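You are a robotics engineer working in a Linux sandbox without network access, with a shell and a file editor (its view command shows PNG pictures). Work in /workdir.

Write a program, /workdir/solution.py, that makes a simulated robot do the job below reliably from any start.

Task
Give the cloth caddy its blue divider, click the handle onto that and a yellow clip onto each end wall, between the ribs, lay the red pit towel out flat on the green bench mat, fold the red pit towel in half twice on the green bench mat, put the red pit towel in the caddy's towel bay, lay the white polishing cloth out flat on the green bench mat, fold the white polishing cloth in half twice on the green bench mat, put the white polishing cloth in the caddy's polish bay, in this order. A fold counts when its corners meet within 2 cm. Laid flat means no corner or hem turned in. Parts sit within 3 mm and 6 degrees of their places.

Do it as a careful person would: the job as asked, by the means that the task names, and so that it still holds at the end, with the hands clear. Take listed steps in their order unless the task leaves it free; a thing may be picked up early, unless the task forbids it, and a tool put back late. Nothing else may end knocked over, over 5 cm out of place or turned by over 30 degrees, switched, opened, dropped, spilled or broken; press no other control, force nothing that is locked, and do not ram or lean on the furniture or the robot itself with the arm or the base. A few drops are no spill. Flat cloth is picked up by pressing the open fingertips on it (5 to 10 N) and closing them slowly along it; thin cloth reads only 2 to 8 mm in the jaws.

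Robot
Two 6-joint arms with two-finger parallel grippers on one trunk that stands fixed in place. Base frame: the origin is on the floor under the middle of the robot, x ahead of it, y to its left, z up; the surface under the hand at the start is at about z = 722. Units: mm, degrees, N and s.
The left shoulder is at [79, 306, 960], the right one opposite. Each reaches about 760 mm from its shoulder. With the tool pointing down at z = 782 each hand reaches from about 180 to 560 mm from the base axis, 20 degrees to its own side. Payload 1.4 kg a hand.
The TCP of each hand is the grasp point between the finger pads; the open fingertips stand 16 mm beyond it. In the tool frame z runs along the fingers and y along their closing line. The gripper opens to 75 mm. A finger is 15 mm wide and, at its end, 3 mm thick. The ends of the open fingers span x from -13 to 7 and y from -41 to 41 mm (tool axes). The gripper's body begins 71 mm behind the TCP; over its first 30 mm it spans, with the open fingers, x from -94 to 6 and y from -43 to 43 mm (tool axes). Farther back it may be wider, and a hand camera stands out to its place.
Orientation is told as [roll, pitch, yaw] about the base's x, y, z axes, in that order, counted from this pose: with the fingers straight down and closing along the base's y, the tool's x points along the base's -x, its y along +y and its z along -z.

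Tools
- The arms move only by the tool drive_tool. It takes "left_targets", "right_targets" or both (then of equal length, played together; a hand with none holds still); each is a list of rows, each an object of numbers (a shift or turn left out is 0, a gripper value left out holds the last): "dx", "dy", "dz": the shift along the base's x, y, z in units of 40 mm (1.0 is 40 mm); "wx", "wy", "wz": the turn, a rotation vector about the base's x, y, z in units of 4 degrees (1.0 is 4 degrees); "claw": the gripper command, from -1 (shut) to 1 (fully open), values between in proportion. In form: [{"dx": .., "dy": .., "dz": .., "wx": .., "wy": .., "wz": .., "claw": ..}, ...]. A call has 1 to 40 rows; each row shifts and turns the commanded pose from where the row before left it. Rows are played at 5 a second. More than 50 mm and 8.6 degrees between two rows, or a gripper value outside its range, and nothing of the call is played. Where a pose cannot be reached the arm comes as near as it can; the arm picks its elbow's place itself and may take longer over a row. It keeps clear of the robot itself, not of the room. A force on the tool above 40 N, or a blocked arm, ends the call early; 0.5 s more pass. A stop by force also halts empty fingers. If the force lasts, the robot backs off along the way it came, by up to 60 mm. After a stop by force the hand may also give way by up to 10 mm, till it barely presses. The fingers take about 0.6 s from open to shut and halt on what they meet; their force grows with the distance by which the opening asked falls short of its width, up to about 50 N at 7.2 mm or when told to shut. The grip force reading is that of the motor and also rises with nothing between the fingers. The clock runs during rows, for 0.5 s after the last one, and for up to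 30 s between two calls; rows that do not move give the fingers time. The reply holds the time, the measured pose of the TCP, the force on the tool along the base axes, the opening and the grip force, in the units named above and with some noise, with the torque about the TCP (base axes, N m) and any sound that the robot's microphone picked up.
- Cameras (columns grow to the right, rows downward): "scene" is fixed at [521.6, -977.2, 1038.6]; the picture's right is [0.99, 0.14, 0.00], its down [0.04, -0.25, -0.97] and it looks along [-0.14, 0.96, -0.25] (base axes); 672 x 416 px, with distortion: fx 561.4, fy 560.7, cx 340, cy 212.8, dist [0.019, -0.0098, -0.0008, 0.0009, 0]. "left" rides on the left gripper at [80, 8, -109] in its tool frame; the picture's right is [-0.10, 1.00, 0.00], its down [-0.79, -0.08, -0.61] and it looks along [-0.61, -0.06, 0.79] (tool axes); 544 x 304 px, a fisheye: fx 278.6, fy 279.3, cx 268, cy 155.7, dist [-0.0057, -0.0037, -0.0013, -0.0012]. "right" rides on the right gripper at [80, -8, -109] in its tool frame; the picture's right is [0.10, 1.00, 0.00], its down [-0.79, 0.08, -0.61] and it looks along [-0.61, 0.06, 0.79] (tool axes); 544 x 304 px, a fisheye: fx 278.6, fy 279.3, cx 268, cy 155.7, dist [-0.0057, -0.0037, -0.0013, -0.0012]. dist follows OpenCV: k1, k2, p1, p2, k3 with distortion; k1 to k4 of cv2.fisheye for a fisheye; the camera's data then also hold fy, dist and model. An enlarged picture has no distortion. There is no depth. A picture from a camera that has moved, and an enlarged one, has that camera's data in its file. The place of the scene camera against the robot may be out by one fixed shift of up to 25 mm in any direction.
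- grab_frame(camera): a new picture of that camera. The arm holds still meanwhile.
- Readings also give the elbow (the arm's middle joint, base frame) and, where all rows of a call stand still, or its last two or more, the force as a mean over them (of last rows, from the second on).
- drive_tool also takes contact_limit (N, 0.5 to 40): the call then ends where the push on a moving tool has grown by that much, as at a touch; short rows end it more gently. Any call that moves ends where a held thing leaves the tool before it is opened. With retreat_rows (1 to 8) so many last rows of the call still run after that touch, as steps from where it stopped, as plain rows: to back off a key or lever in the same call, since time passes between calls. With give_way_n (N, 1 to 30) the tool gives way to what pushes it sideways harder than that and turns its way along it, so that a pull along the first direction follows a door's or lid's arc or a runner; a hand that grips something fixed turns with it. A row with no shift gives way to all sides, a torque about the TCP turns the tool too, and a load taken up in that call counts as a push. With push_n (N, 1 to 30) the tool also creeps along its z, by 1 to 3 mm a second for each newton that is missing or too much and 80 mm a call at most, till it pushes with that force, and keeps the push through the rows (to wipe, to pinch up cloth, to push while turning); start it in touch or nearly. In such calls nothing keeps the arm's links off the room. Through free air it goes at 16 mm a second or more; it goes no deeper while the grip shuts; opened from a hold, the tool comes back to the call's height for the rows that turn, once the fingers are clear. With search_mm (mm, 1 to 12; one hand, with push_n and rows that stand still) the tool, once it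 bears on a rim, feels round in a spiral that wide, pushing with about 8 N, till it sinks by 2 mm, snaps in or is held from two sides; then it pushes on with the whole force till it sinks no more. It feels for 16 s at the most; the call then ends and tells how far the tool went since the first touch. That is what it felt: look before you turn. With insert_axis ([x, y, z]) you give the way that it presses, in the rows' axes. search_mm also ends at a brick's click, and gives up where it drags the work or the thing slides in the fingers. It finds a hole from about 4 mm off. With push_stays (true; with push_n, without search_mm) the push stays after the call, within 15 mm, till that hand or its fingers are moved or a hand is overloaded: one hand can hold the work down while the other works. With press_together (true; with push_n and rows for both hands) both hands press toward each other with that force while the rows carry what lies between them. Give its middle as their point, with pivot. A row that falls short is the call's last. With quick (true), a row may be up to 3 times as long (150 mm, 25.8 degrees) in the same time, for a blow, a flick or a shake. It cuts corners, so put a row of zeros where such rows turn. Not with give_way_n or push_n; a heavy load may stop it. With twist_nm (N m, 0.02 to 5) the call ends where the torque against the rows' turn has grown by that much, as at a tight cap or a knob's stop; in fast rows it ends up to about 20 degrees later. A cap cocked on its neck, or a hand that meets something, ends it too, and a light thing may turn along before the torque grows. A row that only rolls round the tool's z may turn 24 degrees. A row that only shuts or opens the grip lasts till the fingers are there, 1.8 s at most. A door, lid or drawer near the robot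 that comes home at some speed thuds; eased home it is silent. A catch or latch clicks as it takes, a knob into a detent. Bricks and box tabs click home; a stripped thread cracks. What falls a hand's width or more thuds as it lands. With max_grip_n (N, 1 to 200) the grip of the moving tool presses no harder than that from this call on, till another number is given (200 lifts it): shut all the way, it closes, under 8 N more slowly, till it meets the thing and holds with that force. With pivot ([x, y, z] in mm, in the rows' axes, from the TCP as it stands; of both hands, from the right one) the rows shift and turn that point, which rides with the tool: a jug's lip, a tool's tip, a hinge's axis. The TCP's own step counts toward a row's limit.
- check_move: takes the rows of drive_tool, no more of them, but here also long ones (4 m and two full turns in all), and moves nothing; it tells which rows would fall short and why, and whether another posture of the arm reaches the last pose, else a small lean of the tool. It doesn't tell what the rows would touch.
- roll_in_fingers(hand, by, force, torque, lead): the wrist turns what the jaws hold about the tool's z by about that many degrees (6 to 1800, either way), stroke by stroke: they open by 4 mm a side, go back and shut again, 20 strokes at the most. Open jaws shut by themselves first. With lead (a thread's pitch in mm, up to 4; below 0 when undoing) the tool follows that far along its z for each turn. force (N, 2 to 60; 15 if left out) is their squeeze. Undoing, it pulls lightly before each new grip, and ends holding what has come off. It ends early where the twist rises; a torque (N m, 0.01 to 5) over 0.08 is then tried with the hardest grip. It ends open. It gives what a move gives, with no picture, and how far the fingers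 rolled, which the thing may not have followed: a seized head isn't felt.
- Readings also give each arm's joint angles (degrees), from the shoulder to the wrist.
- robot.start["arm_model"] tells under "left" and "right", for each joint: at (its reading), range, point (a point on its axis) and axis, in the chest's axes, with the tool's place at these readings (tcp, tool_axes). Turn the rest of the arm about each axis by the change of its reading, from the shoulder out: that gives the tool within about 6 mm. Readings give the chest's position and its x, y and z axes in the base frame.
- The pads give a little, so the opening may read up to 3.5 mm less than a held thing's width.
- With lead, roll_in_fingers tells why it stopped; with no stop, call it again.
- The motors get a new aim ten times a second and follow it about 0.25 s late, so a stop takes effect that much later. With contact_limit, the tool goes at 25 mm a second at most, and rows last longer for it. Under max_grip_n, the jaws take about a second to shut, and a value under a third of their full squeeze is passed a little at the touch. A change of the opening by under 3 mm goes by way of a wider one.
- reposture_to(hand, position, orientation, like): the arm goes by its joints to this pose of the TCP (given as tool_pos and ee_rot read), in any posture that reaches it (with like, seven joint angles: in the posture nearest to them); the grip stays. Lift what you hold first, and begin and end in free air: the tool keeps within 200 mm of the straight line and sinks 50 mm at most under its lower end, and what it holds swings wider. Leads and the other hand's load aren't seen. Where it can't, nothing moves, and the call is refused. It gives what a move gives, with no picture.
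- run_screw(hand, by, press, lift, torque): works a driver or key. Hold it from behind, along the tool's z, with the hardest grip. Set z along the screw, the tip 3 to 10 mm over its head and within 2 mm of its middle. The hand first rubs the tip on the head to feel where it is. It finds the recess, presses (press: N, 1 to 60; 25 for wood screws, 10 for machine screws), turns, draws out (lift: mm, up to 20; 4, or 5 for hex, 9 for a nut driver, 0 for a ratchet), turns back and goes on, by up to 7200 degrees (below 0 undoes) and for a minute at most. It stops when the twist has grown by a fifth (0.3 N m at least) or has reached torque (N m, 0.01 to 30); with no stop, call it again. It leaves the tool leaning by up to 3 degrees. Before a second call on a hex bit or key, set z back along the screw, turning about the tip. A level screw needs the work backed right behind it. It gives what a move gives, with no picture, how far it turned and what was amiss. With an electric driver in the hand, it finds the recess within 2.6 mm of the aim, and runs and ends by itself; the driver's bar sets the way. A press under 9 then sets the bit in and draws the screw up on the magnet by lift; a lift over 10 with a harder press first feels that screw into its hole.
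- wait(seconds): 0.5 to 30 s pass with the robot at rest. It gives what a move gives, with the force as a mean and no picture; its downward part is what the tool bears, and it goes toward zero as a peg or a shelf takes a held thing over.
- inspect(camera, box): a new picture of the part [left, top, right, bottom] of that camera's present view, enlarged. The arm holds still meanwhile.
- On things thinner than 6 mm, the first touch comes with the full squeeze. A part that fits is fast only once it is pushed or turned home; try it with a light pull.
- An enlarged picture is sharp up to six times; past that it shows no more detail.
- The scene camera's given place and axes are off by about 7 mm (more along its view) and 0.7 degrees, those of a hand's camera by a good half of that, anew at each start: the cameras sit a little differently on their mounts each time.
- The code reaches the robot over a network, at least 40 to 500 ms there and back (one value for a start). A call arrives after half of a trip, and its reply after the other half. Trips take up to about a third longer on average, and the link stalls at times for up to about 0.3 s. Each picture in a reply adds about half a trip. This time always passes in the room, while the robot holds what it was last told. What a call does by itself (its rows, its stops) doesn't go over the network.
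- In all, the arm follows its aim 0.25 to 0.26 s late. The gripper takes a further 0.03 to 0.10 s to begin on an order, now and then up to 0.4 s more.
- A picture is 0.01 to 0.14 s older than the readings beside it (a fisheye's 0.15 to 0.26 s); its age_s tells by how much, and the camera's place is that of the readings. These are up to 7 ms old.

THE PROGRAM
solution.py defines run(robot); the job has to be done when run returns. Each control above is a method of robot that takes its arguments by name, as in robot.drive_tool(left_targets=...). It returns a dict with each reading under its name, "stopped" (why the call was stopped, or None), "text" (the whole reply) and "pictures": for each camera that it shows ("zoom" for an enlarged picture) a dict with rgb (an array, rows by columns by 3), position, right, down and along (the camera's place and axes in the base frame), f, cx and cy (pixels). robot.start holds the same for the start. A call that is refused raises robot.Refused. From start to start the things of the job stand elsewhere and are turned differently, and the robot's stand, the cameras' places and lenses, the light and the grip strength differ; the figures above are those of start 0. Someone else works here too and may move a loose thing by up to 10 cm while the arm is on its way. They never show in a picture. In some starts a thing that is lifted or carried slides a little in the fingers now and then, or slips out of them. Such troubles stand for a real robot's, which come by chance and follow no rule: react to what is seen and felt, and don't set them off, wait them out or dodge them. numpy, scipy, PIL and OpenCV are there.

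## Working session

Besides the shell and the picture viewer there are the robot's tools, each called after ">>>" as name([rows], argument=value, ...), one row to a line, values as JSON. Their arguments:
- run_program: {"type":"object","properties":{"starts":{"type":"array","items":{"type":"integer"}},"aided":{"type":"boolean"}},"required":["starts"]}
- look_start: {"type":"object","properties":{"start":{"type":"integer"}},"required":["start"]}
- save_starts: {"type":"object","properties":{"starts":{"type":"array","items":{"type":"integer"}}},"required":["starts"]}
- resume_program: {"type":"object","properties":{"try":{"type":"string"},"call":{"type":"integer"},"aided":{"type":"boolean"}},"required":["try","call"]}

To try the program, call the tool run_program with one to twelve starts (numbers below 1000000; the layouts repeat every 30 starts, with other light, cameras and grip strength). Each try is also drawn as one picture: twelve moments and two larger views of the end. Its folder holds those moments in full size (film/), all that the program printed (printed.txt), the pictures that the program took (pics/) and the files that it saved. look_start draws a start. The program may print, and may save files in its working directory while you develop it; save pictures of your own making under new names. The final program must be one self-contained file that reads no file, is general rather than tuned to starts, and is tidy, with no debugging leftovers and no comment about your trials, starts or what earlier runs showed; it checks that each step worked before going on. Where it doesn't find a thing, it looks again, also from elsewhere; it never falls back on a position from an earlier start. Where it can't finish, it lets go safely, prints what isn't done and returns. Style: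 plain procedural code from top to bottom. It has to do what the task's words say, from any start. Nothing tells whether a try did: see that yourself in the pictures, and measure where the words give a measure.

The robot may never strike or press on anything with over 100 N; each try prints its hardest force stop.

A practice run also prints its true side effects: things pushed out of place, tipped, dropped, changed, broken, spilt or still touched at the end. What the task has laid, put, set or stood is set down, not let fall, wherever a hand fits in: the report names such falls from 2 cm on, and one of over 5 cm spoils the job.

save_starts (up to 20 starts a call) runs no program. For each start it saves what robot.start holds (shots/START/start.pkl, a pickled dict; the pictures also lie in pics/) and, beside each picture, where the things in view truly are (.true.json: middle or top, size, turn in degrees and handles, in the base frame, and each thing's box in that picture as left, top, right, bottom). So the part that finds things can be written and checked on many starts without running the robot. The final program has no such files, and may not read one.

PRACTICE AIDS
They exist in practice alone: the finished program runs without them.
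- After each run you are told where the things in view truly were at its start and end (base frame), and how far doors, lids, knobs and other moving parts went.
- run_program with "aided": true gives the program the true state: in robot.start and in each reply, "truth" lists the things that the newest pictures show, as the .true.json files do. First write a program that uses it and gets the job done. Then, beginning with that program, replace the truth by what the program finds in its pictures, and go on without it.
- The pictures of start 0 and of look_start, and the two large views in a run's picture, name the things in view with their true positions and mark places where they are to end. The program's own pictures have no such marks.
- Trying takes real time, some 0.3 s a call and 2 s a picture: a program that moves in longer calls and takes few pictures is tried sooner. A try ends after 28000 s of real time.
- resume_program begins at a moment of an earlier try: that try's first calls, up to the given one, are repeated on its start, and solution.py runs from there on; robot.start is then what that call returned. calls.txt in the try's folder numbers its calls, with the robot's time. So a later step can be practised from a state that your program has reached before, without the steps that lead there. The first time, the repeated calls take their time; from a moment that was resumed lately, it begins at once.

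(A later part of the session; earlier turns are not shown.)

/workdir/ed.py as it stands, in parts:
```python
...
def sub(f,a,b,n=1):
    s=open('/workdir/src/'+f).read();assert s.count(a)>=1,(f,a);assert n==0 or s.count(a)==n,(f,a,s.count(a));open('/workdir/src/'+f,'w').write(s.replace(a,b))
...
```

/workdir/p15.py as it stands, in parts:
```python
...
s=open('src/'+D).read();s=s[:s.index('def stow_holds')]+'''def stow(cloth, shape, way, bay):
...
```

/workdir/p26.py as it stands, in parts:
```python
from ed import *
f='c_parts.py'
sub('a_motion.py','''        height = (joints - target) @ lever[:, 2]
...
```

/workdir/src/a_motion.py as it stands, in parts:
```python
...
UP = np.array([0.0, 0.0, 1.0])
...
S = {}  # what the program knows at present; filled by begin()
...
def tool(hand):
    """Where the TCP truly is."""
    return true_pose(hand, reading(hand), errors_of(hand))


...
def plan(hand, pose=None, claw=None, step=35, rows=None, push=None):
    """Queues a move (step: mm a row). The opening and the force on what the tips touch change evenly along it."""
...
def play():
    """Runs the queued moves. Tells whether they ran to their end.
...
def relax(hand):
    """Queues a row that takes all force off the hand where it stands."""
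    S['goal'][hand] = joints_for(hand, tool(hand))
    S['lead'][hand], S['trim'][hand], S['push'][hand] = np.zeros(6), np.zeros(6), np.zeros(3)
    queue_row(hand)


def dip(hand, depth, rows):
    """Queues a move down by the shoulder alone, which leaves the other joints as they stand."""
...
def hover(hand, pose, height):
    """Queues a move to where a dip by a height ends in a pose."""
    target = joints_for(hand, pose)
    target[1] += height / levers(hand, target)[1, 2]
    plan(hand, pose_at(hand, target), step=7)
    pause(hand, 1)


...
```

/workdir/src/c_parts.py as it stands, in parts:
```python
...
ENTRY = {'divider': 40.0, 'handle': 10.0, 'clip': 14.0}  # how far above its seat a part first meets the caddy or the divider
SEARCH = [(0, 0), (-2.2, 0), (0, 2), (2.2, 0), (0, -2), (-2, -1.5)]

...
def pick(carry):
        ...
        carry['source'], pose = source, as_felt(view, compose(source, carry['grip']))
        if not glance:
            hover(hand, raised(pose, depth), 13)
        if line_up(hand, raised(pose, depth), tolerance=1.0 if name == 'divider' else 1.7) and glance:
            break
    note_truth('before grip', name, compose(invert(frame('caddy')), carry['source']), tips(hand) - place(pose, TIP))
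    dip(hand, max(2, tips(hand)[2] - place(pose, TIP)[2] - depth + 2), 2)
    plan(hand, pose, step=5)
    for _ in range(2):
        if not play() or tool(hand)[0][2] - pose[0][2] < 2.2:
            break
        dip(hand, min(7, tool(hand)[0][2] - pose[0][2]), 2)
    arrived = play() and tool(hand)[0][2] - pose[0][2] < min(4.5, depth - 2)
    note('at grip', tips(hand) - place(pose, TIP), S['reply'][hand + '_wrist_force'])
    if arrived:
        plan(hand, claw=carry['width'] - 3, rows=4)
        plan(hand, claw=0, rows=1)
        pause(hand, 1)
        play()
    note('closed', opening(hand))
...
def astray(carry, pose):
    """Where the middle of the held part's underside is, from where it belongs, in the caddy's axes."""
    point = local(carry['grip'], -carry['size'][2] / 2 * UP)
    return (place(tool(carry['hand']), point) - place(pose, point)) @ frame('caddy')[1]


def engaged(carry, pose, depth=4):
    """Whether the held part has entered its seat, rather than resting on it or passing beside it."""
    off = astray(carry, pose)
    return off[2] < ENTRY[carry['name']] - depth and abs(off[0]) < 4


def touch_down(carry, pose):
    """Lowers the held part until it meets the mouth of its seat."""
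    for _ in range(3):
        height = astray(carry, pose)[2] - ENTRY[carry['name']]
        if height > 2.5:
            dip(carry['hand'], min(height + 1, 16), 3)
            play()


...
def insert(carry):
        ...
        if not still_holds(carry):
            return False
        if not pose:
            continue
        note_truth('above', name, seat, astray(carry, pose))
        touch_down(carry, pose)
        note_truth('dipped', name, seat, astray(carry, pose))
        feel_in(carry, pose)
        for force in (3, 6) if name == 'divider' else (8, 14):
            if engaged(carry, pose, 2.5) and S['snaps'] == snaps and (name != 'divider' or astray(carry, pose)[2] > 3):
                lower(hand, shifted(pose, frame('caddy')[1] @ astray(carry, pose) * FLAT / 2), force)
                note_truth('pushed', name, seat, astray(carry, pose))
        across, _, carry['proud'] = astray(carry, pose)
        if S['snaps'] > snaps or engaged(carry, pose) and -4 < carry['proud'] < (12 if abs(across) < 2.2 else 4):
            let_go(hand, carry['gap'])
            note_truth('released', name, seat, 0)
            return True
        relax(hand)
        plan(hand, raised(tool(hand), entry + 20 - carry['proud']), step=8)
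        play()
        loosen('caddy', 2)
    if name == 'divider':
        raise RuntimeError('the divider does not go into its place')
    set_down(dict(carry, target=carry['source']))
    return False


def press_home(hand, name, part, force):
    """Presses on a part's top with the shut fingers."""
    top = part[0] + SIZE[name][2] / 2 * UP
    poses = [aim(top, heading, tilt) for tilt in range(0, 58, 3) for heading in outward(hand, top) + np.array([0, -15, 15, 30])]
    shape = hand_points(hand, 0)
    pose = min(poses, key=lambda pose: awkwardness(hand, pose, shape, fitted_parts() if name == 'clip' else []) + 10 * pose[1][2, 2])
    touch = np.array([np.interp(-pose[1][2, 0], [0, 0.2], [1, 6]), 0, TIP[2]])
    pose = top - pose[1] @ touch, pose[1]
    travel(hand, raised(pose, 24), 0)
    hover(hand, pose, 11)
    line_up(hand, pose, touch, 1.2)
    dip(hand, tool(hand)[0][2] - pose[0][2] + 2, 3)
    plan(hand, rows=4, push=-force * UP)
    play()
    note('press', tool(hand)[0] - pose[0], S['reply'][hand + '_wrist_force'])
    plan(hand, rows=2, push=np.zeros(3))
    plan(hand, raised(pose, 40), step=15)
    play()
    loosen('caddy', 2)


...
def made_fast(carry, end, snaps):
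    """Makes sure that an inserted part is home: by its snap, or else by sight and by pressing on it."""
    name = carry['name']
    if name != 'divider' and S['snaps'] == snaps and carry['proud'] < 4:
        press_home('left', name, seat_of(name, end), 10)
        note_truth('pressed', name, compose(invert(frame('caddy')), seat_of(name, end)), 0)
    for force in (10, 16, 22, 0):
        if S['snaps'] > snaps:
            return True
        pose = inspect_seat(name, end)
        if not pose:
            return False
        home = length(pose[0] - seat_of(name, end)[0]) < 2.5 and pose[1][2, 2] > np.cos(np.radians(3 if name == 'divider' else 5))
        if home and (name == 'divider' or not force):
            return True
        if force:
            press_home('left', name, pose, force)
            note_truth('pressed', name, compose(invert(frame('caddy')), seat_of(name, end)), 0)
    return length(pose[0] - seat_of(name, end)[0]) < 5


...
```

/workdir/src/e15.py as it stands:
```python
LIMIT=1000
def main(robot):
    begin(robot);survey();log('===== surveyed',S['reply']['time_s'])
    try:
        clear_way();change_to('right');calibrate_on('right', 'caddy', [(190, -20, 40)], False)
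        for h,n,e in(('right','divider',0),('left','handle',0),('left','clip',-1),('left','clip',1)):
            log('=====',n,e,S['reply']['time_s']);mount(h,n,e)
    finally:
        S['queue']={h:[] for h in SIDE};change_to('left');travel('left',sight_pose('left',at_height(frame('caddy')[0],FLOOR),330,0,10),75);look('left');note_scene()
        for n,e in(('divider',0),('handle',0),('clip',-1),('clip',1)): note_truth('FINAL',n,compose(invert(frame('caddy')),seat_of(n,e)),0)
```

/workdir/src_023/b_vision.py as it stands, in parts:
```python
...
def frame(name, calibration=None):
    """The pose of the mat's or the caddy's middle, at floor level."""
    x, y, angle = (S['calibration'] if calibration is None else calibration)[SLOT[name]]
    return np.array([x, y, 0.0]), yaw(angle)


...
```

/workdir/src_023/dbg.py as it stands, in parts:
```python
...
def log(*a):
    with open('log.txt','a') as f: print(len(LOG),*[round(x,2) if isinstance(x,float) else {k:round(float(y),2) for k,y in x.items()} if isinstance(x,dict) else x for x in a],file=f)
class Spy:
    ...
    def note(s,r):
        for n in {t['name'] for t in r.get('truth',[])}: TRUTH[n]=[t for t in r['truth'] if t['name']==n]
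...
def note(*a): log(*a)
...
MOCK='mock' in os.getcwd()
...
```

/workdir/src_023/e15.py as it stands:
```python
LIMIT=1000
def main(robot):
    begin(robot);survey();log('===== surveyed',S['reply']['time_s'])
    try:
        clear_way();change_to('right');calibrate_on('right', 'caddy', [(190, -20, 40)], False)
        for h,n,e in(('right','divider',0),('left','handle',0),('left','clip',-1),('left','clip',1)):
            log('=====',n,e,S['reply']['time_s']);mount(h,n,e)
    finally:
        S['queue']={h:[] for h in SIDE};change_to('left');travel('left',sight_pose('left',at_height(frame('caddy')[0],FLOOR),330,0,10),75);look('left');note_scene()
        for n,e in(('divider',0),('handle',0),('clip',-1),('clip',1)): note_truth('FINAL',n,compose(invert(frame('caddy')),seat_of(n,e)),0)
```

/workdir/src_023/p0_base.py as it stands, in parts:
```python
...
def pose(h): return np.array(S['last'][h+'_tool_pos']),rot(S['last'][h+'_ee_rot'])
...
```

```bash
cd /workdir; grep -n "^def \|^# ---" src/d_cloth.py | tr '\n' ' ' | sed 's/def //g; s/([^)]*)://g'; echo; sed -n '1,22p' src/d_cloth.py; awk '/^def first_fold/{p=1} p' src/d_cloth.py | head -c 29000
```

```text
1:# ---------------------------------------------------------------- seeing cloth 15:on_mat 19:work_spot 24:cloth_evidence 35:map_cloth 61:depth_at 66:see_cloth 87:bends 93:cloth_tips 110:four_sides 137:outermost 143:sides_of 147:look_closer 158:border_of 165:top_edge 184:hems 206:loose_corners 221:# ---------------------------------------------------------------- holding cloth 223:obstacles 227:strain 234:crowding 238:upper_hand 243:touches 261:best_pair 273:roomy 294:carry_cloth 309:shift_hands 313:has_cloth 317:approach 334:press_on 350:pinch_up 379:drop_cloth(hands, gap=26, away=np.zeros(3)): 392:put_back 403:carried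 411:upright 416:lay 423:smooth_out 434:# ---------------------------------------------------------------- laying cloth out flat 436:pinch_point 443:tip_pinches 455:cheapest 461:pull_in 476:drag_out 494:hem_merit 503:choose_corners 529:stretch 542:spread 580:wipes 591:choose_wipes 602:draw_along 633:shortfalls 645:room_beyond 651:pull_out 665:push_in 674:tidy 694:unevenness 703:on_the_mat 707:lies_flat 711:nearly_flat 719:misplacement 726:lay_flat 755:# ---------------------------------------------------------------- folding and stowing 757:top_pinches 769:edge_point 775:first_fold 799:square_up 820:edge_pinches 826:comb 839:fold_over 865:close_up 885:fold_twice 901:lay_and_fold 915:stow 951:see_bay 974:bay_of 978:settle 992:put_away 1002:# ---------------------------------------------------------------- the job 
# ---------------------------------------------------------------- seeing cloth

CELL = 1.5  # the size of a pixel in a cloth's map
EAST, NORTH = np.array([1.0, 0.0, 0.0]), np.array([0.0, 1.0, 0.0])
V = dict(grasp=56, depth=56, shift=1, comb=8, hold=32, slope=0.45)
# Layer: how high one layer lies. Shadow: the contrast at a layer's edge. Aim: how far beyond the middle each hand pinches for the
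# first fold. Skew: where the bottom corners should lie from the top ones after it, since thick layers shift in the second fold.
# Bite: how far the flap of the second fold unrolls beyond the fingertips.
TOWEL = {'name': 'red pit towel', 'colour': 'red', 'bay': 'towel', 'side': 260.0, 'layer': 6.0, 'springy': True, 'shadow': 0.08,
         'aim': (-5, -11), 'skew': [[-8, -7], [4, -7]], 'bite': 49}
POLISHER = {'name': 'white polishing cloth', 'colour': 'white', 'bay': 'polish', 'side': 258.0, 'layer': 2.0, 'springy': False, 'shadow': 0.04,
            'aim': (-2, -9), 'skew': [[0, -2], [0, -2]], 'bite': 43}


def on_mat(x, y, height=0.0):
    return place(frame('mat'), [x, y, MAT_TOP + height])


def work_spot():
    """The place on the mat for the middle of an open cloth, where both hands reach it best."""
    return on_mat(np.clip(418 - frame('mat')[0][0], -24, 24), 8)

def first_fold(cloth, shape, middle, way):
    """Pinches up both ends of the open cloth's middle line, lifts till the halves hang together, and lays them down along a way.

    Tells whether the hands got hold of it."""
    corners = outermost(shape, four_sides(shape)[0])
    ends = np.array([corners[0] + corners[1], corners[2] + corners[3]]) / 2
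    line, options = unit(ends[0] - ends[1]), []
    ahead, swing = np.cross(line, UP), yaw(wrap(bearing(way) + 90 - bearing(line), 180))
    for hand, end, beyond, inset in zip(SIDE, ends, cloth['aim'], (9, 11)):
        inward = -SIDE[hand] * line
        point = at_height(edge_point(shape, end + beyond * ahead, inward) + inset * inward, MAT_TOP + cloth['layer'])
        options.append(top_pinches(hand, point, ahead, inward))
    pinches = best_pair(*options)[1]
    if not pinches or not pinch_up(pinches, True):
        return False
    half, drop = length(tips('left') - tips('right')) / 2 + 0.5, cloth['side'] / 2 - pinches[0]['gap'] / 2 + 4
    lead = middle + way * (drop - cloth['side'] / 4) + (8 + 2 * cloth['layer']) * UP
    shift_hands(SIDE, (drop - 10) * UP, 22)
    if lay({pinch['hand']: (lead + SIDE[pinch['hand']] * half * swing @ line, swing @ pinch['pose'][1]) for pinch in pinches}, way, drop + 3, 60):
        note_held('placed', pinches)
        drop_cloth(list(SIDE), 22 + 2 * cloth['layer'], 30 * way)
    return True


def square_up(cloth, middle, ahead):
    """Draws the top hem of the once folded cloth onto the bottom one. Gives the map and both hems, or None if their corners won't meet."""
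    for attempt in range(5):
        shape = see_cloth(cloth, middle + 30 * ahead, 2)
        if not 0.44 < shape['open'] < 0.66 or four_sides(shape, ahead)[1] > 40 or sides_of(four_sides(shape, ahead)[0])[3] < 220:
            return None
        top, bottom = hems(look_closer(shape, shape['middle'] + 45 * ahead, 160), shape, cloth, ahead)
        note_hems(cloth, top, bottom, shape)
        along = unit(top[1] - top[0])
        out = np.cross(along, UP)
        strokes = (bottom - top) * FLAT - np.dot(cloth['skew'], [out, along])
        if length(strokes).max() < 8.5 + 2 * attempt and length(bottom - top).max() < 17:
            return shape, top, bottom
        if attempt < 4:
            back, astray = strokes @ out < -4, length(strokes) > min(7, length(strokes).max() - 1)
            starts = top + np.outer([14, -14], along) - np.outer(np.where(back, 80, 16), out) + 0.5 * cloth['layer'] * UP
            strokes = strokes + 3 * unit(strokes) if cloth['springy'] else strokes * (1 - 0.3 * back[:, None])
            draw_along(starts[astray], strokes[astray], 1.8)
    return None


def edge_pinches(hand, point, inward, thickness, depth=56):
    """The ways to pinch up all layers at a point of the outline."""
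    outer, inner = at_height(point - 6 * inward, MAT_TOP), at_height(point + depth * inward, MAT_TOP + V['slope'] * thickness)
    return [dict(touch, inward=inward, shift=V['shift'], force=8) for touch in touches(hand, inner, outer)]


def comb(cloth, end, way):
    """Sweeps the open fingertips just over folded cloth toward a point of its loose end, which lays over what still stands up."""
    start, half = at_height(end - 60 * way, MAT_TOP + 4 * cloth['layer'] + V['comb']), 36 * np.cross(UP, way)
    touch = cheapest(cloth, touches('right', start - half, start + half))
    plan('right', raised(touch['pose'], 45), touch['gap'])
    hover('right', touch['pose'], 14)
    play()
    dip('right', tips('right')[2] - start[2], 2)
    shift_hands(['right'], 62 * way, 10)
    shift_hands(['right'], 50 * UP, 25)
    play()


def fold_over(cloth, shape, way):
    """Pinches up both layers at one end of the strip and carries them over to the other end. Tells whether it got that far."""
    corners, _ = four_sides(shape, way)
    moving, staying = unit(corners[1] - corners[2]), unit(corners[0] - corners[3])
    start, target = edge_point(shape, corners[2] + V['grasp'] * moving, way), edge_point(shape, corners[3] + (V['grasp'] - 6 + cloth['layer']) * staying, -way)
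    way = unit(target - start)
    twist = np.clip(wrap(bearing(staying) - bearing(moving - 2 * (moving @ way) * way)), -8, 8)
    pinch = cheapest(cloth, edge_pinches('right', start, way, 2 * cloth['layer'], V['depth']))
    if not pinch_up([pinch], True):
        return False
    start = at_height(tips('right'), MAT_TOP + 6)
    end = at_height(target - cloth['bite'] * way, MAT_TOP + 22 + 2 * cloth['layer'])
    for angle in np.radians([30, 60, 90, 120, 150, 180]):
        share = (1 - np.cos(angle)) / 2
        carry_cloth({'right': (start + share * (end - start) + 0.37 * length(end - start) * np.sin(angle) * UP,
                               yaw(twist * share) @ turn(np.cross(UP, way) * 50 * share) @ upright(pinch['pose'][1]))}, 20)
    if not carried(['right']):
        return False
    note_held('placed', [pinch], tips('right') - end)
    drop_cloth(['right'], away=40 * way)
    note_stack(cloth, 'fold')
    if not cloth['springy']:
        comb(cloth, target - (V['grasp'] - 54) * staying, way)
    return True


def close_up(cloth, way, below):
    """Draws the flap of the twice folded cloth over the two corners below it. Gives the map and how far apart the four corners lie."""
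    inward = np.cross(UP, way)
    for attempt in range(4):
        shape = see_cloth(cloth, at_height(below[0] + 56 * (inward - way), MAT_TOP), 4)
        corners, stray = four_sides(shape, way)
        if not 0.22 < shape['open'] < 0.33 or stray > 16:
            return shape, np.inf
        points = np.r_[loose_corners(look_closer(shape, (corners[3] + shape['middle']) / 2, 95), shape, cloth, way), below] * FLAT
        gap = length(points[:, None] - points).max()
        second = points[1] if ((points[1] - points[3:]) @ way).min() > 3 else points[0] + (6 + 2 * cloth['layer']) * way
        stroke = points[3:].mean(0) - (points[0] + second) / 2
        note_stack(cloth, 'seen', shape, points, gap, stroke)
        if gap < 16 + attempt or attempt == 3 or length(stroke) < 3 + attempt or cloth['springy'] and stroke @ way < -7:
            break
        start = points[0] + 34 * inward - (26 if stroke @ way > -4 else 60) * way
        draw_along([at_height(start, MAT_TOP + 3.5 * cloth['layer'])], stroke + 3 * cloth['springy'] * unit(stroke), 1.5)
    return shape, gap


def fold_twice(cloth, shape):
    """Folds the flat cloth in half twice. Gives its map and how far apart its corners lie then."""
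    away, way = frame('mat')[1][:, 0], -frame('mat')[1][:, 1]
    middle = on_mat(np.clip(410 - frame('mat')[0][0], -60, 25), 8)
    note_fold(cloth)
    for _ in range(2) if first_fold(cloth, shape, middle, away) else ():
        strip = square_up(cloth, middle, -away)
        if not strip:
            break
        shape, top, bottom = strip
        note_stack(cloth, 'strip')
        if fold_over(cloth, shape, way):
            return close_up(cloth, way, np.array([bottom[1], top[1] - 3 * way]))
    return see_cloth(cloth, middle), np.inf


def lay_and_fold(cloth):
    """Lays the cloth flat and folds it, afresh until its corners meet. Gives its map."""
    shape = see_cloth(cloth, on_mat(70, -250))
    for limit in (19, 20, 22, 24, 27):
        shape, gap = fold_twice(cloth, lay_flat(cloth, shape))
        if gap < limit:
            print(f"The {cloth['name']} is folded; its corners measure {gap:.0f} mm apart, give or take 5.")
            return shape
        if shape['open'] < 0.7:
            drag_out(cloth, shape, on_mat(-120, -160))
            shape = see_cloth(cloth, work_spot())
    raise RuntimeError(f"the corners of the {cloth['name']} would not meet")


def stow(cloth, shape, way, bay):
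    """Pinches up the folded cloth by its loose edges and lays it into its bay. Way: from the last fold to the loose edges."""
    corners, _ = four_sides(shape, way)
    middle, options, thickness = corners.mean(0), [], 4 * cloth['layer']
    inward = unit(corners[1] + corners[2] - corners[0] - corners[3])
    for hand in SIDE:
        found = edge_pinches(hand, edge_point(shape, corners[3] + V['hold'] * unit(corners[0] - corners[3]), inward), inward, thickness)
        for side in (1, -1):
            for pinch in sorted((pinch for pinch in found if pinch['side'] == side), key=lambda pinch: pinch['cost'])[:4:3]:
                for quarter in (0, 90, -90, 180):
                    swing = yaw(quarter + wrap(bearing(frame('caddy')[1][:, 0]) - bearing(corners[0] - corners[1]), 90))
                    end = bay + swing @ ((pinch['inner'] - middle) * FLAT) + (12 + 0.7 * thickness) * UP, swing @ pinch['pose'][1]
                    if length(turn_vector(leaning(hand, *end)[1] @ end[1].T)) < 50:
                        poses, cost = roomy({hand: end}, 50, False)
                        cost += length(turn_vector(end[1].T @ poses[hand][1]) * [1, 1, 2]) / 3
                        options.append((cost + abs(quarter) / 30 + 3 * pinch['cost'], pinch, end, -swing @ inward))
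    if not options:
        raise RuntimeError(f"the folded {cloth['name']} lies out of reach")
    cost, pinch, (point, rotation), onward = min(options, key=lambda option: option[0])
    if not pinch_up([pinch]):
        return
    hand = pinch['hand']
    drop = ((corners - tips(hand)) @ inward).max()
    point, top = point + np.clip((pinch['inner'] - tips(hand)) @ inward, -5, 12) * onward, TABLE + drop + 110
    note('stow', cost, hand, onward, drop)
    shift_hands([hand], 0.8 * drop * UP + 0.3 * drop * inward, 20)
    shift_hands([hand], (top - place(goal(hand), TIP)[2]) * UP)
    carry_cloth({hand: (at_height(point - onward * (drop - 25), top), rotation)}, 28)
    if not carried([hand]):
        return
    for back, height, step in ((drop - 25, drop + 40, 20), (drop + 6, drop + 12, 14), (drop - 30, drop - 16, 14), (-6, 0, 14)):
        carry_cloth({hand: (at_height(point - onward * back, max(FLOOR + height, point[2])), rotation)}, step)
    play()
    smooth_out(pinch, onward, FLOOR + 6 + 0.5 * thickness, 0, 0.25)


def see_bay(cloth):
    """Looks into the cloth's bay. Gives the share of its floor that the cloth covers, and the points of its rim that the cloth hangs over."""
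    park('right')
    travel('left', sight_pose('left', bay_of(cloth), 290, slant=0.1), 75)
    stagger()
    view = look('left')
    loosen('caddy', 3)
    locate(view, 20, least=0.35)
    bay, axes = bay_of(cloth), frame('caddy')[1]
    shows = tint(view, cloth['colour']) > 0
    if cloth['colour'] == 'white':  # it is warmer and brighter than the caddy
        rgb = cv2.blur(view['rgb'], (5, 5))
        looks = np.dstack([(rgb[..., 0] - rgb[..., 2]) / (rgb.mean(2) + 10), rgb.mean(2)])
        caddy = looks[shows & cover(view, place(frame('caddy'), box_corners([170, 178, 44], [BAY['towel'] * V.get('other', 1), 0, TABLE + 22])))]
        shows &= (looks > np.median(caddy, 0) * [1, 1.1] + [0.05, 0]).all(2)
    shows = cv2.morphologyEx(np.float32(shows), cv2.MORPH_OPEN, np.ones((9, 9)))
    grid = ground(np.zeros(3), 92, 4) @ axes.T
    beyond = np.abs(grid @ axes).max(2)
    rim = (bay + (RIM - FLOOR) * UP + grid)[beyond > 90]
    note_bay(view, shows, rim)
    return np.nanmean(sample(shows, project(view, bay + 3 * cloth['layer'] * UP + grid))[beyond < 82]), rim[sample(shows, project(view, rim[None]))[0] > 0.5]


def bay_of(cloth):
    return place(frame('caddy'), [BAY[cloth['bay']], 0, FLOOR])


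def settle(cloth):
    """Draws the stowed cloth off the rim of its bay, where it hangs over that. Tells whether it lies in the bay."""
    for attempt in range(4):
        share, over = see_bay(cloth)
        note('bay', share, len(over))
        if share < 0.15 or len(over) < 4 or attempt == 3:
            break
        inward = unit((bay_of(cloth) - over.mean(0)) * FLAT)
        draw_along([bay_of(cloth) - 20 * inward + 3.5 * cloth['layer'] * UP], 32 * inward, 3)
    if share >= 0.15 and len(over) > 30:
        raise RuntimeError(f"the {cloth['name']} hangs out of its bay")
    return share >= 0.15


def put_away(cloth):
    """Lays a cloth out, folds it and puts it into its bay. If it doesn't get there, begins again."""
    for _ in range(3):
        stow(cloth, lay_and_fold(cloth), -frame('mat')[1][:, 1], bay_of(cloth))
        note_stack(cloth, 'stowed')
        if settle(cloth):
            return
    raise RuntimeError(f"the {cloth['name']} could not be put into its bay")


# ---------------------------------------------------------------- the job
```

```bash
cd /workdir; cat > p27.py <<'E'
from ed import *
f='c_parts.py'
sub(f,'''        for force in (3, 6) if name == 'divider' else (8, 14):
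''','''        for force in FORCES[name]:
''')
sub(f,'''SEARCH = [''','''FORCES = {'divider': (3, 6), 'handle': (8, 14), 'clip': (8,)}
SEARCH = [''')
sub(f,'''        across, _, carry['proud'] = astray(carry, pose)
        if S['snaps'] > snaps or engaged(carry, pose) and -4 < carry['proud'] < (12 if abs(across) < 2.2 else 4):
''','''        if S['snaps'] > snaps or caught(carry, pose):
''')
sub(f,"entry + 20 - carry['proud'])","entry + 20 - astray(carry, pose)[2])")
sub(f," and carry['proud'] < 4:",":")
sub(f,"hover(hand, pose, 11)","hover(hand, pose, 13)")
sub(f,'''def touch_down(carry, pose):''','''def caught(carry, pose):
    """Whether the held part is deep enough in its seat to be let go. In doubt, tries whether it can be drawn off sideways."""
    off = astray(carry, pose)
    if not engaged(carry, pose) or off[2] > 12:
        return False
    if abs(off[0]) > 2:
        relax(carry['hand'])
        plan(carry['hand'], rows=3, push=2 * np.sign(off[0]) * frame('caddy')[1][:, 0])
        play()
        note('tug', off, astray(carry, pose))
    return abs(astray(carry, pose)[0] - off[0]) < 3


def touch_down(carry, pose):''')
sub(f,'''    dip(hand, tool(hand)[0][2] - pose[0][2] + 2, 3)
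    plan(hand, rows=4, push=-force * UP)''','''    for _ in range(2):
        if play() and tool(hand)[0][2] - pose[0][2] > 4.5:
            dip(hand, tool(hand)[0][2] - pose[0][2], 3)
    plan(hand, rows=4, push=-force * UP)''')
sub('e15.py','LIMIT=1000','LIMIT=720')
E
python3 p27.py; cat > a1.py <<'E'
import sys,re,glob,numpy as np
num=lambda s:np.array([float(x) for x in s.split()])
for d in sorted(glob.glob(f'runs/{sys.argv[1]}_start*')):
    line='## '+d[-3:]
    for l in open(d+'/log.txt'):
        m=re.match(r'(\d+) (above|dipped|released|pressed|pushed|FINAL|peck) (\w+) felt (\[.*?\]|0) true \[(.*?)\] (\S+) (\S+)',l)
        if ' carry ' in l: w=l.split();line+=f'\n {w[0]} {w[3][0]}{float(w[7]):.0f}/{float(w[9]):.0f}' if line[-1]!=':' else f'{w[3][0]}{float(w[7]):.0f}/{float(w[9]):.0f}';line+=':'
        if 'heard: snap' in l: line+=' SNAP'
        if ' tug ' in l: line+=' TUG'
        if 'thud' in l: line+=' THUD'
        if ' END ' in l or 'assembled' in l: line+=' @'+l.split()[3];break
        if not m: continue
        t=num(m[5])
        if m[2]=='above': line+=' b(%.1f,%.1f)'%tuple((t-num(m[4][1:-1]))[:2])
        elif m[2] in('dipped','peck'): line+='(%d,%d,%d)'%tuple(t.round())
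        elif m[2] in('released','pressed','pushed'): line+=' %s%d'%(m[2][:3].upper(),t[2])
    print(line)
E
./build.sh e15; ./mk.sh 0 6
```

```text
0 calls 110 sim s 159 lowest 770 cpu 5.7 [] {}
  File "/workdir/solution.py", line 1364, in insert
    raise RuntimeError('the divider does not go into its place')
RuntimeError: the divider does not go into its place
6 calls 108 sim s 157 lowest 771 cpu 5.6 [] {}
  File "/workdir/solution.py", line 1364, in insert
    raise RuntimeError('the divider does not go into its place')
RuntimeError: the divider does not go into its place
```

```bash
cd /workdir; grep -E "above|dipped|peck|pushed|lower" /tmp/mock_start0/log.txt | head -8 | cut -c1-150; grep -n "push\|684\|snap" mock.py | head
```

```text
50 above divider felt [ 1.7  3.9 50.6] true [ 1.5  3.2 50.4] 0.15 0
51 dipped divider felt [-0.0  0.8 41.7] true [ 0.0  0.6 41.5] 0.09 0
52 peck divider felt [-5.2 -1.0 31.8  0.0 -0.9] true [-4.9 -1.1 31.5] 0.07 0
59 above divider felt [ 2.3  2.8 50.4] true [ 2.2  2.0 50.1] 0.12 0
60 dipped divider felt [-0.6  0.4 39.4] true [-0.2 -0.0 39.2] 0.19 0
61 peck divider felt [-7.2 -6.6 19.9  0.7 -0.4] true [-6.0 -6.1 19.7] 0.32 0
67 above divider felt [ 2.7  2.6 52.8] true [ 2.5  1.9 52.6] 0.23 0
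68 dipped divider felt [-0.0 -1.2 38.3] true [ 0.3 -1.2 38.1] 0.16 0
64:                    if P['held'] and P['name'][0]!='b' and P['pose'][0][2]>750 and not P.get('snap') and s.st[h+'_opening']<30: P['snap']=1;s.st['text']='heard: snap'
```

```bash
cd /workdir; cat >> src/dbg.py <<'E'
if MOCK:
    _plan=plan
    def plan(hand,pose=None,claw=None,step=35,rows=None,push=None): _plan(hand,pose,claw,step,rows,None if S['held'] else push)
E
./build.sh e15; ./mk.sh 0 6
```

```text
0 calls 209 sim s 365 lowest 684 cpu 11.2 [] {}
  File "/workdir/solution.py", line 1025, in find_parts
    raise RuntimeError(f'no loose {name} was found standing upright')
RuntimeError: no loose clip was found standing upright
6 calls 227 sim s 397 lowest 684 cpu 18.2 [('mount>insert>look>look', (177, 'left', [-28.0, 71.0, 27.0, 46.0, 73.0, -24.0]))] {}
```

```bash
cd /workdir; sed -n '/== clip 1/,$p' /tmp/mock_start0/log.txt | grep -E "above|dipped|peck|pushed|lower|tug|carry" | head -14 | cut -c1-150
```

```text
131 carry left clip cost 8.57 w 36.0 tilt 38.0 [0.0 2.5 3.3] [642.2  86.0 761.0]
144 above clip felt [ 3.2 -0.9 24.5] true [ 2.6 -0.8 24.6] 0.14 0
145 dipped clip felt [ 0.4  0.3 14.2] true [-0.1  0.3 14.3] 0.14 0
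146 peck clip felt [ 1.0  2.6 12.4 -0.5 -0.3] true [ 0.5  2.6 12.4] -0.01 0
147 peck clip felt [-2.1 -3.1  8.0 -1.6 -2.8] true [-2.6 -3.1  8.1] 0.07 0
148 lower 8 [-1.8 -3.1 -0.1] [-0.1, 0.5, 0.4]
148 pushed clip felt [-2.9 -4.7 -0.1] true [-3.4 -4.6  0.0] -0.07 0
149 tug [-2.9 -4.7 -0.1] [-2.6 -4.0 -0.9]
```

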